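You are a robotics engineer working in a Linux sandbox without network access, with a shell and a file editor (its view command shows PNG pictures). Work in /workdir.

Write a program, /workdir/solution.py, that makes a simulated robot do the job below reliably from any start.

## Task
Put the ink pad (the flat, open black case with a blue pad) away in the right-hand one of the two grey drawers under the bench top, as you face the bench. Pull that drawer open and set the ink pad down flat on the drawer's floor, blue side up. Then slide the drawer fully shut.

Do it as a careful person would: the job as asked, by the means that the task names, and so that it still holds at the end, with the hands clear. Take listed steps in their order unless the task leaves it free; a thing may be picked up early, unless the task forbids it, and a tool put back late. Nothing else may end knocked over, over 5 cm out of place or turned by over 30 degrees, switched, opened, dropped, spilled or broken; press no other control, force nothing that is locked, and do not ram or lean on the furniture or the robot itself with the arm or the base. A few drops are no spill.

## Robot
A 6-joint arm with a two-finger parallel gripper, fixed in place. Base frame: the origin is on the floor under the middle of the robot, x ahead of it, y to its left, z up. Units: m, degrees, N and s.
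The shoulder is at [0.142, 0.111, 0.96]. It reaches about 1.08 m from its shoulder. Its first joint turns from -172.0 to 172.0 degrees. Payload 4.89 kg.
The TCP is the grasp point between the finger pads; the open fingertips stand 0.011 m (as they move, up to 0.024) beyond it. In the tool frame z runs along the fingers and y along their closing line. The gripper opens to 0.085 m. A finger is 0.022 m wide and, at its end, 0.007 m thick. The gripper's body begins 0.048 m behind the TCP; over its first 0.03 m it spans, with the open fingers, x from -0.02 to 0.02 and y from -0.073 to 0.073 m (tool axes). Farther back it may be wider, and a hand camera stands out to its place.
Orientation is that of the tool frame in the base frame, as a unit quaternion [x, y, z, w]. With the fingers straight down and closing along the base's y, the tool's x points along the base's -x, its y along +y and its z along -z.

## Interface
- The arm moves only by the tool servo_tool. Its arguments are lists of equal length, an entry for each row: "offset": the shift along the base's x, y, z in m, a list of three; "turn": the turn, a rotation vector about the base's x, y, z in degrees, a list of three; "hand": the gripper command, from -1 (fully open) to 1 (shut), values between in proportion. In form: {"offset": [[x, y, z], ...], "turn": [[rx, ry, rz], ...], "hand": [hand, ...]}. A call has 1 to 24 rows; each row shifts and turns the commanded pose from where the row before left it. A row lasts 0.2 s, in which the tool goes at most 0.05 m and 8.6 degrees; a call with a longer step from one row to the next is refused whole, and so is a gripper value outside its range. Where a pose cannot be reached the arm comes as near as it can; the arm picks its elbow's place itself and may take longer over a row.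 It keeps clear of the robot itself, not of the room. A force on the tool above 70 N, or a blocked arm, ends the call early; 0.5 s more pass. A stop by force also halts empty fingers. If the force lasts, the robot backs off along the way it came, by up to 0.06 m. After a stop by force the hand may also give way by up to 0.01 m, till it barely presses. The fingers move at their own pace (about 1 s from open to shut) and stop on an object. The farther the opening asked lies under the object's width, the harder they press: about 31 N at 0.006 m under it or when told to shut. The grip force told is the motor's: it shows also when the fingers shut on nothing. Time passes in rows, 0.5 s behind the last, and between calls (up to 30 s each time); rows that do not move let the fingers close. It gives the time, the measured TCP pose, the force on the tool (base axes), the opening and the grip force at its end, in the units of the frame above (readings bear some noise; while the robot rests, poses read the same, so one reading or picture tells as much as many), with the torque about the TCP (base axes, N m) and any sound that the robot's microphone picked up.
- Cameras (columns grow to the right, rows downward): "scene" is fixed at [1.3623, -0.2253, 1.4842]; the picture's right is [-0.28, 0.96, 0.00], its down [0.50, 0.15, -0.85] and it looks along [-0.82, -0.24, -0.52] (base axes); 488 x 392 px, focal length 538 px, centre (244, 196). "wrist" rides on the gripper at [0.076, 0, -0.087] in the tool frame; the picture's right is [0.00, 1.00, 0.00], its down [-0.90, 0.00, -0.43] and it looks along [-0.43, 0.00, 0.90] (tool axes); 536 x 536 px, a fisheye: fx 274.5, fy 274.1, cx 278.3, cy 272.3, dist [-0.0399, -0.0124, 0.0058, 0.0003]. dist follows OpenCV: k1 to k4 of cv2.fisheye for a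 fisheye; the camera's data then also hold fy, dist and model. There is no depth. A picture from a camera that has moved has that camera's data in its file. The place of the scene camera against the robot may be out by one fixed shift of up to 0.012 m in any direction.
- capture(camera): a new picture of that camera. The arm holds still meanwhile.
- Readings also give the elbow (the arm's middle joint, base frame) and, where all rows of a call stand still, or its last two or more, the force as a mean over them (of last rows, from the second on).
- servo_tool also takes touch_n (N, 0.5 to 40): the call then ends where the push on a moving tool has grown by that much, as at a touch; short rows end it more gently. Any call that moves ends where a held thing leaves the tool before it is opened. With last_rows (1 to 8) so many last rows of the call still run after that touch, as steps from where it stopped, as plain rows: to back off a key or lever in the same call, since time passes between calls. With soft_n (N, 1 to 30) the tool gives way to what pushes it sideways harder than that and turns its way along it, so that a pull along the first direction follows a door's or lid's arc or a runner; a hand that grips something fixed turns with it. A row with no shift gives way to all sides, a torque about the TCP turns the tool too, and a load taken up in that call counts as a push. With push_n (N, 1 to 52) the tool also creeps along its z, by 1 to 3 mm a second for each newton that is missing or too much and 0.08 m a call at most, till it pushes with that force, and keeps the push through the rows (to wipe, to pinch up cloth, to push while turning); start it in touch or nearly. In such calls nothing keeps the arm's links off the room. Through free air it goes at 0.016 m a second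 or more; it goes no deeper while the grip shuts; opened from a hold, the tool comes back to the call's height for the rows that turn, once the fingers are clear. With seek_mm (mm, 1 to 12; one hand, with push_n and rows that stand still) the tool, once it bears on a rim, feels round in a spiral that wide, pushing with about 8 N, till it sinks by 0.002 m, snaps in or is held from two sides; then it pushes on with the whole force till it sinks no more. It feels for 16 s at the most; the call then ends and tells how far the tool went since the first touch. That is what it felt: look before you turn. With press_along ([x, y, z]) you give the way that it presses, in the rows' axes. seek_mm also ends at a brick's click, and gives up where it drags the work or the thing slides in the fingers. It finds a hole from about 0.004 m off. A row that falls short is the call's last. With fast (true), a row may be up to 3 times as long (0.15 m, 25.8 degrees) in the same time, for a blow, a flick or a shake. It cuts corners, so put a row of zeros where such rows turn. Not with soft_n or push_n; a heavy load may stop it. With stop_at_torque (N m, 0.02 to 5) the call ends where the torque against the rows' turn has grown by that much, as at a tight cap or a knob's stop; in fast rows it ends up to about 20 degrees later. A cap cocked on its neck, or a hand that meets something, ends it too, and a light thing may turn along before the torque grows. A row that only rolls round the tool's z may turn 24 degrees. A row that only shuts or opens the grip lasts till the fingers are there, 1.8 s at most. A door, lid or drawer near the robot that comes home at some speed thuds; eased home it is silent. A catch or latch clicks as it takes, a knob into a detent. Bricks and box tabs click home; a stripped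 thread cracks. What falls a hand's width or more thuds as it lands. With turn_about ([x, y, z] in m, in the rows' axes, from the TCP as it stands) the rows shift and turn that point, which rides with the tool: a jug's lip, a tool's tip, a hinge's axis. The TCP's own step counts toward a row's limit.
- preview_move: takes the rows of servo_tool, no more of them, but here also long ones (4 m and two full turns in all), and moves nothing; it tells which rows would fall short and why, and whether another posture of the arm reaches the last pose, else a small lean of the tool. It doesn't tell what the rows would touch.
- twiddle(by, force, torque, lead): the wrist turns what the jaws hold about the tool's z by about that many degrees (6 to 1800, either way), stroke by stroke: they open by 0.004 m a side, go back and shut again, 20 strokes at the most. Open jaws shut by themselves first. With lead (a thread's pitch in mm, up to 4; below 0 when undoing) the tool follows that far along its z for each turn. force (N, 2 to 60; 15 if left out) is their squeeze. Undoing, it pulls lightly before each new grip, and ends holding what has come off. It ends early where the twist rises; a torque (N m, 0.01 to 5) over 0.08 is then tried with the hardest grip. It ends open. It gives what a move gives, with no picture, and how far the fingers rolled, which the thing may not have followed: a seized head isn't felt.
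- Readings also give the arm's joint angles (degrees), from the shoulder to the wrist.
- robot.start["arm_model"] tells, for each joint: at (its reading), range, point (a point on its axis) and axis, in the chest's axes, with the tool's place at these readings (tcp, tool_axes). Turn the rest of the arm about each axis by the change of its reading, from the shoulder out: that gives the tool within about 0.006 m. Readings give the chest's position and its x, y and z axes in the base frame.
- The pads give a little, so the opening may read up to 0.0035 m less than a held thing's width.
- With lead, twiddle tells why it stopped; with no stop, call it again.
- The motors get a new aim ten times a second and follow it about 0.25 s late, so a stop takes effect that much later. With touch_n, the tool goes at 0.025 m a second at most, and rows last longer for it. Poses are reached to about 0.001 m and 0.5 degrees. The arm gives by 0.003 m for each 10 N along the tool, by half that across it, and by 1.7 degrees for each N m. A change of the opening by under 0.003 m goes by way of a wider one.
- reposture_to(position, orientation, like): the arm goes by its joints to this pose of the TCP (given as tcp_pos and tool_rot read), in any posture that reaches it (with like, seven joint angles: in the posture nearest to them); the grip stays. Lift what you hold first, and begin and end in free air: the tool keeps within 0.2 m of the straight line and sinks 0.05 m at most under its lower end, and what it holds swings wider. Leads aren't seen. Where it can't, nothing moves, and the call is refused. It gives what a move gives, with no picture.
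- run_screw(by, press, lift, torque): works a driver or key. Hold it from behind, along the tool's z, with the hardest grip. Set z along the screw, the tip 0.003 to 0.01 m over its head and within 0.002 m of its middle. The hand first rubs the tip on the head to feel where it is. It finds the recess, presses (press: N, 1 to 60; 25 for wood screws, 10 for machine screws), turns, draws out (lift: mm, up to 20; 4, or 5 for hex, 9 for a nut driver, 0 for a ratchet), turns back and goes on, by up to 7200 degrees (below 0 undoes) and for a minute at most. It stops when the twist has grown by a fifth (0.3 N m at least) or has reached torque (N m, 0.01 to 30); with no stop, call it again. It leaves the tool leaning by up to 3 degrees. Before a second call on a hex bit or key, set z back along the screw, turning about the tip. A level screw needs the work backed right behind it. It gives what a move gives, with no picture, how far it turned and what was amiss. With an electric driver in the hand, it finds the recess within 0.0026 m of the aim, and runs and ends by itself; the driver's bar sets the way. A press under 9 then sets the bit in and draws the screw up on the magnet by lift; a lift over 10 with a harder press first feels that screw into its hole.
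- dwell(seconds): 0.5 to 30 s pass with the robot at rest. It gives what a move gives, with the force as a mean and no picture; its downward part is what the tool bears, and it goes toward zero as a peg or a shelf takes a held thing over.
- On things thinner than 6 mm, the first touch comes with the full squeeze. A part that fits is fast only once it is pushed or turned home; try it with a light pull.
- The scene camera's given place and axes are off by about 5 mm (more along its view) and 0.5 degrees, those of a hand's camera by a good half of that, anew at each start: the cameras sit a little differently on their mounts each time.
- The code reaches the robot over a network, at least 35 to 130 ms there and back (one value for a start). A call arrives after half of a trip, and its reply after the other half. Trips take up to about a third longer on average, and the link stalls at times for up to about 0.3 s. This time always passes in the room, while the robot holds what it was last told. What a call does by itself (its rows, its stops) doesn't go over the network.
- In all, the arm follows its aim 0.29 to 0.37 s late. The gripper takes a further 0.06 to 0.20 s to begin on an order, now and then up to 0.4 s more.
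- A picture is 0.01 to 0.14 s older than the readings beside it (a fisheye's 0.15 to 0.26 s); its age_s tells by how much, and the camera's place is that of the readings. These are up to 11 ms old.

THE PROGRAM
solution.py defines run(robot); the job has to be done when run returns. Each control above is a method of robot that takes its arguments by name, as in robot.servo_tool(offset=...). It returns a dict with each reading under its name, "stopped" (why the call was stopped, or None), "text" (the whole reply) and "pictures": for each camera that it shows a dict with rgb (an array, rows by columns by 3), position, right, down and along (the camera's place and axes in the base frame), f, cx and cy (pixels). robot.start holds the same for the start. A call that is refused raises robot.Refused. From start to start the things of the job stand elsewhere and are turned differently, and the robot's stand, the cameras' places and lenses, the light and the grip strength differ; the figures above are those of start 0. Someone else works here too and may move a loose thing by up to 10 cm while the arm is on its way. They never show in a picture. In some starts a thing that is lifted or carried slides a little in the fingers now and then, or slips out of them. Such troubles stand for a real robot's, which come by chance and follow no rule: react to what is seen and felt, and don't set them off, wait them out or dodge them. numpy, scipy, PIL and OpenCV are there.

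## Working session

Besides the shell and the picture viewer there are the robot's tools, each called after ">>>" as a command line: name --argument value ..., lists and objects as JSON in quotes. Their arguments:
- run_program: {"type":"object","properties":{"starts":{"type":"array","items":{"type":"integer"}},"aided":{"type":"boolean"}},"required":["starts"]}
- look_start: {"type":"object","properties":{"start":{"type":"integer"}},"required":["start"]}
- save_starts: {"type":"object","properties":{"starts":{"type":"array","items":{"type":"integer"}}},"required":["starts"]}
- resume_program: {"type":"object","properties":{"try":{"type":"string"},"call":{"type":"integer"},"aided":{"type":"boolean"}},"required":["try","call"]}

Start 0 reads:
clock: 0.0
tcp_pos: [0.5252, -0.179, 1.102]
tool_rot: [0.0, 1.0, 0.0, 0.0]
contact_force: [-0.5, -0.1, -0.4]
wrist_torque: [0.02, 0.0, 0.01]
width: 0.0852
gripper_force: 0.1
joint angles: [-36.6, -1.3, 0.0, 97.3, 96.0, 90.0, -36.6]
elbow: [0.0528, 0.0133, 1.3859]
chest position: [0.0001, 0.0001, 0.9601]
chest axes: [[1.0, -0.0004, 0.0], [0.0004, 1.0, 0.0], [0.0, 0.0, 1.0]]
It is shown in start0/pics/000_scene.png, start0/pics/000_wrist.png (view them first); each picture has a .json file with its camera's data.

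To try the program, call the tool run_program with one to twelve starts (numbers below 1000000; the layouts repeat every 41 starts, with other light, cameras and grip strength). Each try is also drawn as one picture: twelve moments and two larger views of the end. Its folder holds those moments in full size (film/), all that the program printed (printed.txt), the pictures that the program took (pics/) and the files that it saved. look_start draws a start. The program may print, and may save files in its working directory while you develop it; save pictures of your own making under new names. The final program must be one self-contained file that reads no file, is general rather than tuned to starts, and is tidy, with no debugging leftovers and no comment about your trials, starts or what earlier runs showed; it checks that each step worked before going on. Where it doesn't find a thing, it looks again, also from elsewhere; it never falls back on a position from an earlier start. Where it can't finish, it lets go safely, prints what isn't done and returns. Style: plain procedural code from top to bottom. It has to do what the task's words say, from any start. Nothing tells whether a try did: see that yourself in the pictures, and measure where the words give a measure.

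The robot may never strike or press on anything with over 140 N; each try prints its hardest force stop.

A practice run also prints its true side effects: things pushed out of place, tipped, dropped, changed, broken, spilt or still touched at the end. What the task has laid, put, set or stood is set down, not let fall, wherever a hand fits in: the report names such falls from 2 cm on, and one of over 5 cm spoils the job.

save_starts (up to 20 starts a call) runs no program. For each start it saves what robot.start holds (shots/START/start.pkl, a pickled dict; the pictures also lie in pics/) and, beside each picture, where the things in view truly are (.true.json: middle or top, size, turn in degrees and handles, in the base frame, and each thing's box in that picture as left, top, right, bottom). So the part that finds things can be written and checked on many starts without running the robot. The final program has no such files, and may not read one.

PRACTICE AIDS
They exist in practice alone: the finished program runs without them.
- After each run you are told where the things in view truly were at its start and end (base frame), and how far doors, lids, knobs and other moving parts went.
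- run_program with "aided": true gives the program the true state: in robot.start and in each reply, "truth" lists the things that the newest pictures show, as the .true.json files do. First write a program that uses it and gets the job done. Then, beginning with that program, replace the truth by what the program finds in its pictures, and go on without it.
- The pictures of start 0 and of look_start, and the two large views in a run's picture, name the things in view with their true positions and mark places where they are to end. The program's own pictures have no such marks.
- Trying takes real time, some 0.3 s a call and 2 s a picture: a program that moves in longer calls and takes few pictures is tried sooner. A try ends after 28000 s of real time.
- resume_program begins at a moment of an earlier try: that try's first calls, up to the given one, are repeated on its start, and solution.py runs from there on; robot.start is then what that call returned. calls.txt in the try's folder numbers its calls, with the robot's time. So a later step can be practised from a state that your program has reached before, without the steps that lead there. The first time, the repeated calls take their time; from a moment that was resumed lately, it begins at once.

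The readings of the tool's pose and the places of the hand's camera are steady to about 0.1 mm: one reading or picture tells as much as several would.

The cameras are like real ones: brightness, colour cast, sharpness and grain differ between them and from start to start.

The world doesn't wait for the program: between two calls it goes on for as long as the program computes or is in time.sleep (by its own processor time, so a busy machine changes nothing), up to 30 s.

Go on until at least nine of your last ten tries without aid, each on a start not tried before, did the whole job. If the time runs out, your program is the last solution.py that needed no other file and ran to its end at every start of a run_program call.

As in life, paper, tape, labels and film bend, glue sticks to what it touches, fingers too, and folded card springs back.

```bash
cd /workdir; ls -laR . | head -50; cat start0/pics/*.json; nproc; python3 -V
```

```text
.:
total 16
drwxr-xr-x  4 agent agent 4096 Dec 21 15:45 .
drwxr-xr-x 22 root  root  4096 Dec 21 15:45 ..
drwxr-xr-x  2 agent agent 4096 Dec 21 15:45 pics
drwxr-xr-x  3 agent agent 4096 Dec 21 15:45 start0

./pics:
total 8
drwxr-xr-x 2 agent agent 4096 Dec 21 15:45 .
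drwxr-xr-x 4 agent agent 4096 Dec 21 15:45 ..

./start0:
total 12
drwxr-xr-x 3 agent agent 4096 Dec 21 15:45 .
drwxr-xr-x 4 agent agent 4096 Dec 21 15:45 ..
drwxr-xr-x 2 agent agent 4096 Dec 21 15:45 pics

./start0/pics:
total 556
drwxr-xr-x 2 agent agent   4096 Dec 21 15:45 .
drwxr-xr-x 3 agent agent   4096 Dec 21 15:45 ..
-rw-r--r-- 1 agent agent    199 Jan  1  1970 000_scene.json
-rw-r--r-- 1 agent agent 253790 Jan  1  1970 000_scene.png
-rw-r--r-- 1 agent agent    275 Jan  1  1970 000_wrist.json
-rw-r--r-- 1 agent agent 296283 Jan  1  1970 000_wrist.png
{"position": [1.3623, -0.2253, 1.4842], "right": [-0.2787, 0.9604, 0.0], "down": [0.5024, 0.1458, -0.8523], "along": [-0.8185, -0.2375, -0.5231], "f": 538.5, "cx": 244.0, "cy": 196.0, "age_s": 0.058}{"position": [0.4485, -0.1789, 1.1879], "right": [0.0022, 1.0, -0.0007], "down": [0.9022, -0.0017, 0.4311], "along": [0.4311, -0.0016, -0.9022], "f": 274.5, "cx": 278.3, "cy": 272.3, "fy": 274.1, "dist": [-0.0399, -0.0124, 0.0058, 0.0003], "model": "fisheye", "age_s": 0.219}2
Python 3.13.15
```

View /workdir/start0/pics/000_scene.png

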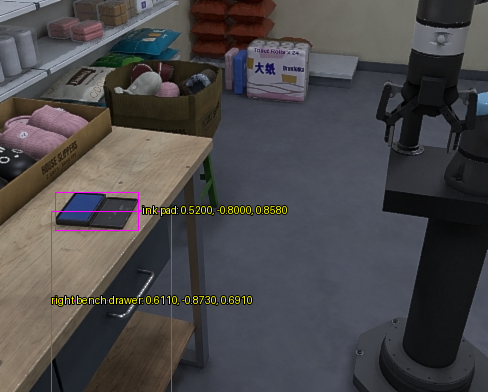

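View /workdir/start0/pics/000_wrist.png

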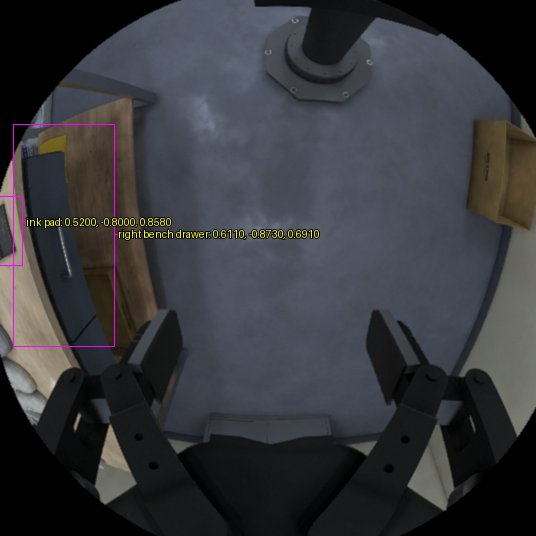

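>>> save_starts --starts '[0,1,2,3,4,5,6,7,8,9,10,11,12,13,14,15,16,17,18,19]'

```text
shots/0: start.pkl, pics/000_scene.true.json, pics/000_wrist.true.json
shots/1: start.pkl, pics/000_scene.true.json, pics/000_wrist.true.json
shots/2: start.pkl, pics/000_scene.true.json, pics/000_wrist.true.json
shots/3: start.pkl, pics/000_scene.true.json, pics/000_wrist.true.json
shots/4: start.pkl, pics/000_scene.true.json, pics/000_wrist.true.json
shots/5: start.pkl, pics/000_scene.true.json, pics/000_wrist.true.json
shots/6: start.pkl, pics/000_scene.true.json, pics/000_wrist.true.json
shots/7: start.pkl, pics/000_scene.true.json, pics/000_wrist.true.json
shots/8: start.pkl, pics/000_scene.true.json, pics/000_wrist.true.json
shots/9: start.pkl, pics/000_scene.true.json, pics/000_wrist.true.json
shots/10: start.pkl, pics/000_scene.true.json, pics/000_wrist.true.json
shots/11: start.pkl, pics/000_scene.true.json, pics/000_wrist.true.json
shots/12: start.pkl, pics/000_scene.true.json, pics/000_wrist.true.json
shots/13: start.pkl, pics/000_scene.true.json, pics/000_wrist.true.json
shots/14: start.pkl, pics/000_scene.true.json, pics/000_wrist.true.json
shots/15: start.pkl, pics/000_scene.true.json, pics/000_wrist.true.json
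shots/16: start.pkl, pics/000_scene.true.json, pics/000_wrist.true.json
shots/17: start.pkl, pics/000_scene.true.json, pics/000_wrist.true.json
shots/18: start.pkl, pics/000_scene.true.json, pics/000_wrist.true.json
shots/19: start.pkl, pics/000_scene.true.json, pics/000_wrist.true.json
```

>>> look_start --start 1

```text
clock: 0.0
tcp_pos: [0.2429, -0.4141, 1.0437]
tool_rot: [0.0, 1.0, 0.0, 0.0]
contact_force: [-0.1, -0.1, -0.8]
wrist_torque: [-0.02, 0.0, 0.0]
width: 0.0851
gripper_force: 0.1
joint angles: [-83.4, -6.4, 0.0, 110.7, 104.2, 90.0, -83.4]
elbow: [0.0612, 0.0488, 1.3818]
chest position: [0.0001, 0.0001, 0.9599]
chest axes: [[1.0, 0.0, 0.0], [0.0, 1.0, 0.0], [0.0, 0.0, 1.0]]
pictures: runs/002_start1/pics/000_scene.png, runs/002_start1/pics/000_wrist.png
```

>>> save_starts --starts '[20,21,22,23,24,25,26,27,28,29,30,31,32,33,34,35,36,37,38,39]'

```text
shots/20: start.pkl, pics/000_scene.true.json, pics/000_wrist.true.json
shots/21: start.pkl, pics/000_scene.true.json, pics/000_wrist.true.json
shots/22: start.pkl, pics/000_scene.true.json, pics/000_wrist.true.json
shots/23: start.pkl, pics/000_scene.true.json, pics/000_wrist.true.json
shots/24: start.pkl, pics/000_scene.true.json, pics/000_wrist.true.json
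shots/25: start.pkl, pics/000_scene.true.json, pics/000_wrist.true.json
shots/26: start.pkl, pics/000_scene.true.json, pics/000_wrist.true.json
shots/27: start.pkl, pics/000_scene.true.json, pics/000_wrist.true.json
shots/28: start.pkl, pics/000_scene.true.json, pics/000_wrist.true.json
shots/29: start.pkl, pics/000_scene.true.json, pics/000_wrist.true.json
shots/30: start.pkl, pics/000_scene.true.json, pics/000_wrist.true.json
shots/31: start.pkl, pics/000_scene.true.json, pics/000_wrist.true.json
shots/32: start.pkl, pics/000_scene.true.json, pics/000_wrist.true.json
shots/33: start.pkl, pics/000_scene.true.json, pics/000_wrist.true.json
shots/34: start.pkl, pics/000_scene.true.json, pics/000_wrist.true.json
shots/35: start.pkl, pics/000_scene.true.json, pics/000_wrist.true.json
shots/36: start.pkl, pics/000_scene.true.json, pics/000_wrist.true.json
shots/37: start.pkl, pics/000_scene.true.json, pics/000_wrist.true.json
shots/38: start.pkl, pics/000_scene.true.json, pics/000_wrist.true.json
shots/39: start.pkl, pics/000_scene.true.json, pics/000_wrist.true.json
```

```bash
cd /workdir; ls shots/0 shots/0/pics; cat shots/0/pics/*.true.json; python3 -c "
import pickle
s=pickle.load(open('shots/0/start.pkl','rb'))
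for k,v in s.items():
    if k=='pictures':
        for c,p in v.items(): print(c,{a:(b if a!='rgb' else b.shape) for a,b in p.items()})
    else: print(k,':',v)
"; pip list 2>/dev/null
```

```text
shots/0:
pics
start.pkl

shots/0/pics:
000_scene.json
000_scene.png
000_scene.true.json
000_wrist.json
000_wrist.png
000_wrist.true.json
{"time_s": 0.0, "things": [{"name": "right bench drawer", "centre": [0.611, -0.873, 0.691], "handles": [[0.611, -0.673, 0.73]], "moves": "slides", "axis": [0.0, 1.0, 0.0], "now": 0.0, "shut_open": [0.0, 0.38], "box": [51, 211, 171, 392]}, {"name": "ink pad", "centre": [0.52, -0.8, 0.858], "size": [0.11, 0.144, 0.016], "yaw": 9.0, "tilt": 0, "foot_top_z": [0.85, 0.866], "box": [55, 192, 138, 230]}]}{"time_s": 0.0, "things": [{"name": "right bench drawer", "centre": [0.611, -0.873, 0.691], "handles": [[0.611, -0.673, 0.73]], "moves": "slides", "axis": [0.0, 1.0, 0.0], "now": 0.0, "shut_open": [0.0, 0.38], "box": [13, 124, 114, 346]}, {"name": "ink pad", "centre": [0.52, -0.8, 0.858], "size": [0.11, 0.144, 0.016], "yaw": 9.0, "tilt": 0, "foot_top_z": [0.85, 0.866], "box": [-15, 196, 22, 265]}]}stopped : None
text : clock: 0.0
tcp_pos: [0.5252, -0.179, 1.102]
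tool_rot: [0.0, 1.0, 0.0, 0.0]
contact_force: [-0.5, -0.1, -0.4]
wrist_torque: [0.02, 0.0, 0.01]
width: 0.0852
gripper_force: 0.1
joint angles: [-36.6, -1.3, 0.0, 97.3, 96.0, 90.0, -36.6]
elbow: [0.0528, 0.0133, 1.3859]
chest position: [0.0001, 0.0001, 0.9601]
chest axes: [[1.0, -0.0004, 0.0], [0.0004, 1.0, 0.0], [0.0, 0.0, 1.0]]
clock : 0.0
tcp_pos : [0.5252, -0.179, 1.102]
tool_rot : [0.0, 1.0, 0.0, 0.0]
contact_force : [-0.5, -0.1, -0.4]
wrist_torque : [0.02, 0.0, 0.01]
width : 0.0852
gripper_force : 0.1
joint angles : [-36.6, -1.3, 0.0, 97.3, 96.0, 90.0, -36.6]
elbow : [0.0528, 0.0133, 1.3859]
chest position : [0.0001, 0.0001, 0.9601]
chest axes : [[1.0, -0.0004, 0.0], [0.0004, 1.0, 0.0], [0.0, 0.0, 1.0]]
scene {'position': array([ 1.3623, -0.2253,  1.4842]), 'right': array([-0.2787,  0.9604,  0.    ]), 'down': array([ 0.5024,  0.1458, -0.8523]), 'along': array([-0.8185, -0.2375, -0.5231]), 'f': 538.5, 'cx': 244.0, 'cy': 196.0, 'age_s': 0.058, 'rgb': (392, 488, 3)}
wrist {'position': array([ 0.4485, -0.1789,  1.1879]), 'right': array([ 2.2e-03,  1.0e+00, -7.0e-04]), 'down': array([ 0.9022, -0.0017,  0.4311]), 'along': array([ 0.4311, -0.0016, -0.9022]), 'f': 274.5, 'cx': 278.3, 'cy': 272.3, 'fy': 274.1, 'dist': array([-0.0399, -0.0124,  0.0058,  0.0003]), 'model': 'fisheye', 'age_s': 0.219, 'rgb': (536, 536, 3)}
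arm_model : {'at': [-36.59, -1.34, 0.0, 97.33, 96.02, 90.02, -36.58], 'range': [[-170.0, 170.0], [-95.0, 112.0], [0.0, 0.0], [2.0, 164.0], [-66.0, 273.0], [-170.0, 170.0], [-175.0, 175.0]], 'point': [[0.06, 0.0, 0.0], [0.1423, 0.1108, 0.0], [0.1423, 0.1108, 0.0], [0.0562, 0.0115, 0.4249], [0.3692, -0.2209, 0.384], [0.4449, -0.1189, 0.384], [0.5252, -0.1786, 0.284]], 'axis': [[0.0, 0.0, 1.0], [0.5961, 0.8029, 0.0], [0.0, 0.0, 0.0], [0.5961, 0.8029, 0.0], [-0.5961, -0.8029, 0.0], [-0.8029, 0.5961, -0.0005], [0.0001, -0.0006, -1.0]], 'slides': [False, False, False, False, False, False, False], 'tcp': [0.5252, -0.1787, 0.142], 'tool_axes': [[-1.0, 0.0002, -0.0001], [0.0002, 1.0, -0.0006], [0.0001, -0.0006, -1.0]]}
```

>>> save_starts --starts '[40]'

```text
shots/40: start.pkl, pics/000_scene.true.json, pics/000_wrist.true.json
```

```bash
cd /workdir; mkdir -p dev; cat > dev/tab.py <<'E'
import pickle, json, numpy as np, os
from PIL import Image, ImageDraw
for i in range(41):
    if not os.path.exists(f'shots/{i}'): continue
    s=pickle.load(open(f'shots/{i}/start.pkl','rb'))
    th={}
    for c in ('scene','wrist'):
        for t in json.load(open(f'shots/{i}/pics/000_{c}.true.json'))['things']: th[t['name']]=t
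    print(i, 'tcp',s['tcp_pos'], 'cam', s['pictures']['scene']['position'], 'chest', s['chest position'], s['arm_model']['point'][1])
    for n,t in th.items():
        print('     ', n, {k:v for k,v in t.items() if k not in('name','box','moves')})
for k in range(0,41,12):
  for c,(w,h) in (('scene',(488,392)),('wrist',(536,536))):
    W=Image.new('RGB',(w*4,h*3))
    for j in range(12):
        if not os.path.exists(f'shots/{k+j}'): continue
        s=pickle.load(open(f'shots/{k+j}/start.pkl','rb'))
        im=Image.fromarray(s['pictures'][c]['rgb']); ImageDraw.Draw(im).text((5,5),str(k+j),fill='yellow')
        W.paste(im,((j%4)*w,(j//4)*h))
    W.save(f'dev/m_{c}_{k}.png')
E
python3 dev/tab.py
```

```text
0 tcp [0.5252, -0.179, 1.102] cam [ 1.3623 -0.2253  1.4842] chest [0.0001, 0.0001, 0.9601] [0.1423, 0.1108, 0.0]
      right bench drawer {'centre': [0.611, -0.873, 0.691], 'handles': [[0.611, -0.673, 0.73]], 'axis': [0.0, 1.0, 0.0], 'now': 0.0, 'shut_open': [0.0, 0.38]}
      ink pad {'centre': [0.52, -0.8, 0.858], 'size': [0.11, 0.144, 0.016], 'yaw': 9.0, 'tilt': 0, 'foot_top_z': [0.85, 0.866]}
1 tcp [0.2429, -0.4141, 1.0437] cam [0.5794 0.0687 1.6706] chest [0.0001, 0.0001, 0.9599] [0.1971, 0.0159, 0.0]
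      right bench drawer {'centre': [0.661, -0.822, 0.691], 'handles': [[0.662, -0.623, 0.73]], 'axis': [0.0, 1.0, 0.0], 'now': 0.0, 'shut_open': [0.0, 0.38]}
      ink pad {'centre': [0.514, -0.771, 0.858], 'size': [0.11, 0.144, 0.016], 'yaw': -1.0, 'tilt': 0, 'foot_top_z': [0.85, 0.866]}
2 tcp [0.405, -0.159, 1.0884] cam [0.9895 0.8874 1.8179] chest [-0.0001, 0.0001, 0.9599] [0.1582, 0.0969, 0.0]
      right bench drawer {'centre': [0.661, -0.823, 0.691], 'handles': [[0.661, -0.623, 0.73]], 'axis': [0.0, 1.0, 0.0], 'now': 0.0, 'shut_open': [0.0, 0.38]}
      ink pad {'centre': [0.616, -0.728, 0.858], 'size': [0.11, 0.144, 0.016], 'yaw': -127.0, 'tilt': 0, 'foot_top_z': [0.85, 0.866]}
3 tcp [0.3595, -0.3216, 1.1344] cam [0.4515 0.5234 1.633 ] chest [0.0002, -0.0001, 0.9599] [0.1849, 0.0588, 0.0]
      right bench drawer {'centre': [1.049, -0.114, 0.691], 'handles': [[0.908, 0.027, 0.73]], 'axis': [-0.71, 0.71, 0.0], 'now': 0.0, 'shut_open': [0.0, 0.38]}
      ink pad {'centre': [0.905, -0.188, 0.858], 'size': [0.11, 0.144, 0.016], 'yaw': 153.0, 'tilt': 0, 'foot_top_z': [0.85, 0.866]}
4 tcp [0.4089, -0.3102, 1.1256] cam [1.4134 0.182  1.7059] chest [-0.0, -0.0001, 0.96] [0.1774, 0.0725, 0.0]
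      right bench drawer {'centre': [0.611, -0.822, 0.691], 'handles': [[0.612, -0.623, 0.73]], 'axis': [0.0, 1.0, 0.0], 'now': 0.0, 'shut_open': [0.0, 0.38]}
      ink pad {'centre': [0.508, -0.742, 0.858], 'size': [0.11, 0.144, 0.016], 'yaw': 8.0, 'tilt': 0, 'foot_top_z': [0.85, 0.866]}
5 tcp [0.4206, 0.2419, 1.0826] cam [0.5096 0.635  1.6457] chest [0.0, 0.0001, 0.9601] [0.0222, 0.1327, 0.0]
      right bench drawer {'centre': [1.085, -0.149, 0.691], 'handles': [[0.944, -0.008, 0.73]], 'axis': [-0.71, 0.71, 0.0], 'now': 0.0, 'shut_open': [0.0, 0.38]}
      ink pad {'centre': [0.986, -0.136, 0.858], 'size': [0.11, 0.144, 0.016], 'yaw': -130.0, 'tilt': 0, 'foot_top_z': [0.85, 0.866]}
6 tcp [0.4491, -0.3943, 1.0665] cam [1.0047 0.756  2.0194] chest [0.0001, 0.0, 0.9601] [0.1787, 0.0703, 0.0]
      right bench drawer {'centre': [0.661, -0.822, 0.691], 'handles': [[0.662, -0.623, 0.73]], 'axis': [0.0, 1.0, 0.0], 'now': 0.0, 'shut_open': [0.0, 0.38]}
      ink pad {'centre': [0.617, -0.783, 0.858], 'size': [0.11, 0.144, 0.016], 'yaw': -168.0, 'tilt': 0, 'foot_top_z': [0.85, 0.866]}
7 tcp [0.6171, 0.1163, 1.0535] cam [1.014  0.8024 2.03  ] chest [-0.0001, 0.0, 0.96] [0.0644, 0.1379, 0.0]
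      right bench drawer {'centre': [1.049, -0.184, 0.691], 'handles': [[0.908, -0.043, 0.73]], 'axis': [-0.71, 0.71, 0.0], 'now': 0.0, 'shut_open': [0.0, 0.38]}
      ink pad {'centre': [0.937, -0.139, 0.858], 'size': [0.11, 0.144, 0.016], 'yaw': 153.0, 'tilt': 0, 'foot_top_z': [0.85, 0.866]}
8 tcp [0.527, 0.3359, 1.1316] cam [1.2891 0.6077 1.5262] chest [0.0003, -0.0, 0.9601] [0.0078, 0.1277, 0.0]
      right bench drawer {'centre': [0.979, -0.184, 0.691], 'handles': [[0.838, -0.043, 0.73]], 'axis': [-0.71, 0.71, 0.0], 'now': 0.0, 'shut_open': [0.0, 0.38]}
      ink pad {'centre': [0.815, -0.238, 0.858], 'size': [0.11, 0.144, 0.016], 'yaw': -4.0, 'tilt': 0, 'foot_top_z': [0.85, 0.866]}
9 tcp [0.0532, -0.5344, 1.0938] cam [0.933  0.0243 2.0133] chest [-0.0001, 0.0001, 0.9601] [0.1931, -0.0363, 0.0]
      right bench drawer {'centre': [0.611, -0.822, 0.691], 'handles': [[0.612, -0.623, 0.73]], 'axis': [0.0, 1.0, 0.0], 'now': 0.0, 'shut_open': [0.0, 0.38]}
      ink pad {'centre': [0.46, -0.742, 0.858], 'size': [0.11, 0.144, 0.016], 'yaw': -179.0, 'tilt': 0, 'foot_top_z': [0.85, 0.866]}
10 tcp [0.2643, -0.4248, 1.1219] cam [ 1.2218 -0.1186  1.5161] chest [0.0001, -0.0, 0.96] [0.1962, 0.022, 0.0]
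      right bench drawer {'centre': [0.611, -0.822, 0.691], 'handles': [[0.612, -0.623, 0.73]], 'axis': [0.0, 1.0, 0.0], 'now': 0.0, 'shut_open': [0.0, 0.38]}
      ink pad {'centre': [0.529, -0.765, 0.858], 'size': [0.11, 0.144, 0.016], 'yaw': 69.0, 'tilt': 0, 'foot_top_z': [0.85, 0.866]}
11 tcp [0.598, -0.1571, 1.1142] cam [1.304  0.2774 1.6259] chest [0.0, 0.0, 0.9602] [0.1292, 0.1194, 0.0]
      right bench drawer {'centre': [0.561, -0.822, 0.691], 'handles': [[0.562, -0.623, 0.73]], 'axis': [0.0, 1.0, 0.0], 'now': 0.0, 'shut_open': [0.0, 0.38]}
      ink pad {'centre': [0.401, -0.759, 0.858], 'size': [0.11, 0.144, 0.016], 'yaw': -116.0, 'tilt': 0, 'foot_top_z': [0.85, 0.866]}
12 tcp [0.4014, 0.2666, 1.1383] cam [0.8911 0.7597 1.5662] chest [0.0, -0.0002, 0.9599] [0.0129, 0.1297, 0.0]
      right bench drawer {'centre': [0.943, -0.149, 0.691], 'handles': [[0.802, -0.008, 0.73]], 'axis': [-0.71, 0.71, 0.0], 'now': 0.0, 'shut_open': [0.0, 0.38]}
      ink pad {'centre': [0.799, -0.218, 0.858], 'size': [0.11, 0.144, 0.016], 'yaw': 15.0, 'tilt': 0, 'foot_top_z': [0.85, 0.866]}
13 tcp [0.2939, -0.4604, 1.1288] cam [ 1.174  -0.0506  1.5586] chest [-0.0002, 0.0002, 0.9599] [0.1951, 0.0284, 0.0]
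      right bench drawer {'centre': [0.561, -0.772, 0.691], 'handles': [[0.562, -0.573, 0.73]], 'axis': [0.0, 1.0, 0.0], 'now': 0.0, 'shut_open': [0.0, 0.38]}
      ink pad {'centre': [0.472, -0.652, 0.858], 'size': [0.11, 0.144, 0.016], 'yaw': 59.0, 'tilt': 0, 'foot_top_z': [0.85, 0.866]}
14 tcp [0.4234, -0.2931, 1.1469] cam [ 1.2841 -0.2322  2.0167] chest [-0.0001, -0.0002, 0.9601] [0.1738, 0.0781, 0.0]
      right bench drawer {'centre': [0.611, -0.873, 0.691], 'handles': [[0.611, -0.673, 0.73]], 'axis': [0.0, 1.0, 0.0], 'now': 0.0, 'shut_open': [0.0, 0.38]}
      ink pad {'centre': [0.442, -0.844, 0.858], 'size': [0.11, 0.144, 0.016], 'yaw': -177.0, 'tilt': 0, 'foot_top_z': [0.85, 0.866]}
15 tcp [0.4536, -0.2399, 1.0941] cam [1.1553 0.174  1.9211] chest [0.0001, -0.0, 0.9599] [0.163, 0.0919, 0.0]
      right bench drawer {'centre': [0.611, -0.822, 0.691], 'handles': [[0.612, -0.623, 0.73]], 'axis': [0.0, 1.0, 0.0], 'now': 0.0, 'shut_open': [0.0, 0.38]}
      ink pad {'centre': [0.519, -0.807, 0.858], 'size': [0.11, 0.144, 0.016], 'yaw': 161.0, 'tilt': 0, 'foot_top_z': [0.85, 0.866]}
16 tcp [0.3775, -0.3446, 1.1327] cam [ 0.8168 -0.0165  1.7435] chest [0.0002, -0.0001, 0.9598] [0.184, 0.0606, 0.0]
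      right bench drawer {'centre': [0.561, -0.822, 0.691], 'handles': [[0.562, -0.623, 0.73]], 'axis': [0.0, 1.0, 0.0], 'now': 0.0, 'shut_open': [0.0, 0.38]}
      ink pad {'centre': [0.547, -0.816, 0.858], 'size': [0.11, 0.144, 0.016], 'yaw': -172.0, 'tilt': 0, 'foot_top_z': [0.85, 0.866]}
17 tcp [0.5133, -0.1662, 1.0951] cam [0.6512 0.0473 1.6717] chest [-0.0, 0.0, 0.9601] [0.1415, 0.1114, 0.0]
      right bench drawer {'centre': [0.611, -0.873, 0.691], 'handles': [[0.611, -0.673, 0.73]], 'axis': [0.0, 1.0, 0.0], 'now': 0.0, 'shut_open': [0.0, 0.38]}
      ink pad {'centre': [0.44, -0.83, 0.858], 'size': [0.11, 0.144, 0.016], 'yaw': 82.0, 'tilt': 0, 'foot_top_z': [0.85, 0.866]}
18 tcp [0.0479, -0.5136, 1.0788] cam [ 0.9733 -0.0477  1.5226] chest [-0.0001, -0.0001, 0.9599] [0.1923, -0.0392, 0.0]
      right bench drawer {'centre': [0.611, -0.872, 0.691], 'handles': [[0.612, -0.673, 0.73]], 'axis': [0.0, 1.0, 0.0], 'now': 0.0, 'shut_open': [0.0, 0.38]}
      ink pad {'centre': [0.534, -0.841, 0.858], 'size': [0.11, 0.144, 0.016], 'yaw': -94.0, 'tilt': 0, 'foot_top_z': [0.85, 0.866]}
19 tcp [0.4657, -0.3076, 1.1475] cam [1.5087 0.4822 2.021 ] chest [-0.0001, 0.0, 0.9601] [0.1694, 0.0842, 0.0]
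      right bench drawer {'centre': [0.611, -0.823, 0.691], 'handles': [[0.611, -0.623, 0.73]], 'axis': [0.0, 1.0, 0.0], 'now': 0.0, 'shut_open': [0.0, 0.38]}
      ink pad {'centre': [0.607, -0.75, 0.858], 'size': [0.11, 0.144, 0.016], 'yaw': -145.0, 'tilt': 0, 'foot_top_z': [0.85, 0.866]}
20 tcp [0.3037, -0.4712, 1.1477] cam [ 1.2634 -0.4046  1.6439] chest [-0.0001, 0.0001, 0.96] [0.1946, 0.0304, 0.0]
      right bench drawer {'centre': [0.561, -0.822, 0.691], 'handles': [[0.562, -0.623, 0.73]], 'axis': [0.0, 1.0, 0.0], 'now': 0.0, 'shut_open': [0.0, 0.38]}
      ink pad {'centre': [0.489, -0.797, 0.858], 'size': [0.11, 0.144, 0.016], 'yaw': -118.0, 'tilt': 0, 'foot_top_z': [0.85, 0.866]}
21 tcp [0.1107, -0.484, 1.0663] cam [0.7667 0.0981 1.576 ] chest [0.0002, -0.0, 0.96] [0.1959, -0.024, 0.0]
      right bench drawer {'centre': [0.661, -0.822, 0.691], 'handles': [[0.662, -0.623, 0.73]], 'axis': [0.0, 1.0, 0.0], 'now': 0.0, 'shut_open': [0.0, 0.38]}
      ink pad {'centre': [0.527, -0.773, 0.858], 'size': [0.11, 0.144, 0.016], 'yaw': -138.0, 'tilt': 0, 'foot_top_z': [0.85, 0.866]}
22 tcp [0.5216, -0.2059, 1.1337] cam [0.9693 0.41   1.7812] chest [0.0, -0.0001, 0.96] [0.1477, 0.1066, 0.0]
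      right bench drawer {'centre': [0.661, -0.822, 0.691], 'handles': [[0.662, -0.623, 0.73]], 'axis': [0.0, 1.0, 0.0], 'now': 0.0, 'shut_open': [0.0, 0.38]}
      ink pad {'centre': [0.552, -0.779, 0.858], 'size': [0.11, 0.144, 0.016], 'yaw': -36.0, 'tilt': 0, 'foot_top_z': [0.85, 0.866]}
23 tcp [0.581, 0.0638, 1.1458] cam [1.318  0.5843 1.6323] chest [-0.0001, 0.0, 0.96] [0.0788, 0.1367, 0.0]
      right bench drawer {'centre': [1.049, -0.184, 0.691], 'handles': [[0.908, -0.043, 0.73]], 'axis': [-0.71, 0.71, 0.0], 'now': 0.0, 'shut_open': [0.0, 0.38]}
      ink pad {'centre': [0.943, -0.229, 0.858], 'size': [0.11, 0.144, 0.016], 'yaw': 179.0, 'tilt': 0, 'foot_top_z': [0.85, 0.866]}
24 tcp [0.4935, -0.2736, 1.0533] cam [ 1.1657 -0.0275  1.5536] chest [0.0003, 0.0001, 0.96] [0.1616, 0.0934, 0.0]
      right bench drawer {'centre': [0.561, -0.772, 0.691], 'handles': [[0.562, -0.573, 0.73]], 'axis': [0.0, 1.0, 0.0], 'now': 0.0, 'shut_open': [0.0, 0.38]}
      ink pad {'centre': [0.473, -0.758, 0.858], 'size': [0.11, 0.144, 0.016], 'yaw': -94.0, 'tilt': 0, 'foot_top_z': [0.85, 0.866]}
25 tcp [0.1007, -0.4813, 1.1174] cam [0.6603 0.1084 1.5983] chest [-0.0, -0.0001, 0.9601] [0.1953, -0.027, 0.0]
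      right bench drawer {'centre': [0.661, -0.822, 0.691], 'handles': [[0.662, -0.623, 0.73]], 'axis': [0.0, 1.0, 0.0], 'now': 0.0, 'shut_open': [0.0, 0.38]}
      ink pad {'centre': [0.532, -0.813, 0.858], 'size': [0.11, 0.144, 0.016], 'yaw': 114.0, 'tilt': 0, 'foot_top_z': [0.85, 0.866]}
26 tcp [0.1113, -0.4519, 1.1317] cam [ 1.188  -0.432   1.6134] chest [-0.0001, 0.0001, 0.9602] [0.1956, -0.0256, 0.0]
      right bench drawer {'centre': [0.611, -0.772, 0.691], 'handles': [[0.612, -0.573, 0.73]], 'axis': [0.0, 1.0, 0.0], 'now': 0.0, 'shut_open': [0.0, 0.38]}
      ink pad {'centre': [0.574, -0.672, 0.858], 'size': [0.11, 0.144, 0.016], 'yaw': -110.0, 'tilt': 0, 'foot_top_z': [0.85, 0.866]}
27 tcp [0.5335, 0.172, 1.0467] cam [0.8926 0.8412 1.5394] chest [0.0002, 0.0, 0.96] [0.0491, 0.1376, 0.0]
      right bench drawer {'centre': [1.085, -0.149, 0.691], 'handles': [[0.944, -0.008, 0.73]], 'axis': [-0.71, 0.71, 0.0], 'now': 0.0, 'shut_open': [0.0, 0.38]}
      ink pad {'centre': [1.025, -0.182, 0.858], 'size': [0.11, 0.144, 0.016], 'yaw': 136.0, 'tilt': 0, 'foot_top_z': [0.85, 0.866]}
28 tcp [0.4875, -0.1233, 1.0597] cam [0.3911 0.767  1.9348] chest [-0.0, 0.0001, 0.96] [0.1364, 0.1149, 0.0]
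      right bench drawer {'centre': [1.049, -0.114, 0.691], 'handles': [[0.908, 0.027, 0.73]], 'axis': [-0.71, 0.71, 0.0], 'now': 0.0, 'shut_open': [0.0, 0.38]}
      ink pad {'centre': [0.94, -0.198, 0.858], 'size': [0.11, 0.144, 0.016], 'yaw': -159.0, 'tilt': 0, 'foot_top_z': [0.85, 0.866]}
29 tcp [0.3839, -0.2003, 1.0431] cam [0.9736 0.0263 1.6898] chest [0.0, -0.0001, 0.9599] [0.1692, 0.0844, 0.0]
      right bench drawer {'centre': [0.611, -0.772, 0.691], 'handles': [[0.612, -0.573, 0.73]], 'axis': [0.0, 1.0, 0.0], 'now': 0.0, 'shut_open': [0.0, 0.38]}
      ink pad {'centre': [0.561, -0.657, 0.858], 'size': [0.11, 0.144, 0.016], 'yaw': 7.0, 'tilt': 0, 'foot_top_z': [0.85, 0.866]}
30 tcp [0.5532, 0.0269, 1.1327] cam [1.0404 0.6611 1.6894] chest [-0.0, 0.0001, 0.9601] [0.0902, 0.1347, 0.0]
      right bench drawer {'centre': [1.049, -0.184, 0.691], 'handles': [[0.908, -0.043, 0.73]], 'axis': [-0.71, 0.71, 0.0], 'now': 0.0, 'shut_open': [0.0, 0.38]}
      ink pad {'centre': [1.036, -0.17, 0.858], 'size': [0.11, 0.144, 0.016], 'yaw': -40.0, 'tilt': 0, 'foot_top_z': [0.85, 0.866]}
31 tcp [0.5571, -0.0622, 1.0829] cam [ 1.1963 -0.0804  1.6207] chest [-0.0, -0.0001, 0.9599] [0.1131, 0.1274, 0.0]
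      right bench drawer {'centre': [0.611, -0.822, 0.691], 'handles': [[0.612, -0.623, 0.73]], 'axis': [0.0, 1.0, 0.0], 'now': 0.0, 'shut_open': [0.0, 0.38]}
      ink pad {'centre': [0.551, -0.812, 0.858], 'size': [0.11, 0.144, 0.016], 'yaw': -116.0, 'tilt': 0, 'foot_top_z': [0.85, 0.866]}
32 tcp [0.5189, -0.1733, 1.0882] cam [ 1.0749 -0.1097  1.6261] chest [-0.0001, 0.0001, 0.96] [0.1421, 0.1109, 0.0]
      right bench drawer {'centre': [0.561, -0.823, 0.691], 'handles': [[0.561, -0.623, 0.73]], 'axis': [0.0, 1.0, 0.0], 'now': 0.0, 'shut_open': [0.0, 0.38]}
      ink pad {'centre': [0.367, -0.816, 0.858], 'size': [0.11, 0.144, 0.016], 'yaw': 127.0, 'tilt': 0, 'foot_top_z': [0.85, 0.866]}
33 tcp [-0.0382, -0.5268, 1.1126] cam [ 0.4796 -1.4934  1.405 ] chest [-0.0001, 0.0, 0.9598] [0.1851, -0.0584, 0.0]
      right bench drawer {'centre': [0.622, -0.589, 0.691], 'handles': [[0.423, -0.589, 0.73]], 'axis': [-1.0, 0.0, 0.0], 'now': 0.0, 'shut_open': [0.0, 0.38]}
      ink pad {'centre': [0.567, -0.618, 0.858], 'size': [0.11, 0.144, 0.016], 'yaw': -145.0, 'tilt': 0, 'foot_top_z': [0.85, 0.866]}
34 tcp [0.5575, -0.0592, 1.0725] cam [1.0632 0.4095 1.7574] chest [-0.0002, 0.0, 0.96] [0.1124, 0.1277, 0.0]
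      right bench drawer {'centre': [1.014, -0.361, 0.691], 'handles': [[0.873, -0.22, 0.73]], 'axis': [-0.71, 0.71, 0.0], 'now': 0.0, 'shut_open': [0.0, 0.38]}
      ink pad {'centre': [0.872, -0.333, 0.858], 'size': [0.11, 0.144, 0.016], 'yaw': -153.0, 'tilt': 0, 'foot_top_z': [0.85, 0.866]}
35 tcp [0.5271, -0.2147, 1.1232] cam [1.2033 0.205  1.8206] chest [-0.0, 0.0, 0.9598] [0.1483, 0.1061, 0.0]
      right bench drawer {'centre': [0.611, -0.823, 0.691], 'handles': [[0.611, -0.623, 0.73]], 'axis': [0.0, 1.0, 0.0], 'now': 0.0, 'shut_open': [0.0, 0.38]}
      ink pad {'centre': [0.423, -0.754, 0.858], 'size': [0.11, 0.144, 0.016], 'yaw': 138.0, 'tilt': 0, 'foot_top_z': [0.85, 0.866]}
36 tcp [0.597, 0.1358, 1.1227] cam [0.7934 0.8037 1.5629] chest [-0.0, -0.0001, 0.96] [0.0596, 0.138, 0.0]
      right bench drawer {'centre': [1.014, -0.149, 0.691], 'handles': [[0.873, -0.008, 0.73]], 'axis': [-0.71, 0.71, 0.0], 'now': 0.0, 'shut_open': [0.0, 0.38]}
      ink pad {'centre': [0.93, -0.202, 0.858], 'size': [0.11, 0.144, 0.016], 'yaw': -152.0, 'tilt': 0, 'foot_top_z': [0.85, 0.866]}
37 tcp [0.543, -0.2354, 1.0702] cam [ 1.5887 -0.0673  1.6823] chest [0.0001, 0.0001, 0.9601] [0.1494, 0.1051, 0.0]
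      right bench drawer {'centre': [0.661, -0.873, 0.691], 'handles': [[0.661, -0.673, 0.73]], 'axis': [0.0, 1.0, 0.0], 'now': 0.0, 'shut_open': [0.0, 0.38]}
      ink pad {'centre': [0.48, -0.816, 0.858], 'size': [0.11, 0.144, 0.016], 'yaw': 151.0, 'tilt': 0, 'foot_top_z': [0.85, 0.866]}
38 tcp [0.3708, 0.261, 1.1237] cam [1.2058 0.5291 1.6502] chest [0.0001, -0.0, 0.96] [0.0112, 0.1291, 0.0]
      right bench drawer {'centre': [0.943, -0.22, 0.691], 'handles': [[0.802, -0.079, 0.73]], 'axis': [-0.71, 0.71, 0.0], 'now': 0.0, 'shut_open': [0.0, 0.38]}
      ink pad {'centre': [0.849, -0.268, 0.858], 'size': [0.11, 0.144, 0.016], 'yaw': -52.0, 'tilt': 0, 'foot_top_z': [0.85, 0.866]}
39 tcp [0.3181, -0.4398, 1.0779] cam [0.7811 0.1664 1.5673] chest [-0.0001, 0.0001, 0.96] [0.1932, 0.0362, 0.0]
      right bench drawer {'centre': [0.611, -0.822, 0.691], 'handles': [[0.612, -0.623, 0.73]], 'axis': [0.0, 1.0, 0.0], 'now': 0.0, 'shut_open': [0.0, 0.38]}
      ink pad {'centre': [0.458, -0.754, 0.858], 'size': [0.11, 0.144, 0.016], 'yaw': 53.0, 'tilt': 0, 'foot_top_z': [0.85, 0.866]}
40 tcp [0.2676, -0.3833, 1.148] cam [ 1.3511 -0.2926  1.4736] chest [0.0004, 0.0, 0.96] [0.1957, 0.0252, 0.0]
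      right bench drawer {'centre': [0.661, -0.872, 0.691], 'handles': [[0.662, -0.673, 0.73]], 'axis': [0.0, 1.0, 0.0], 'now': 0.0, 'shut_open': [0.0, 0.38]}
      ink pad {'centre': [0.518, -0.851, 0.858], 'size': [0.11, 0.144, 0.016], 'yaw': 176.0, 'tilt': 0, 'foot_top_z': [0.85, 0.866]}
```

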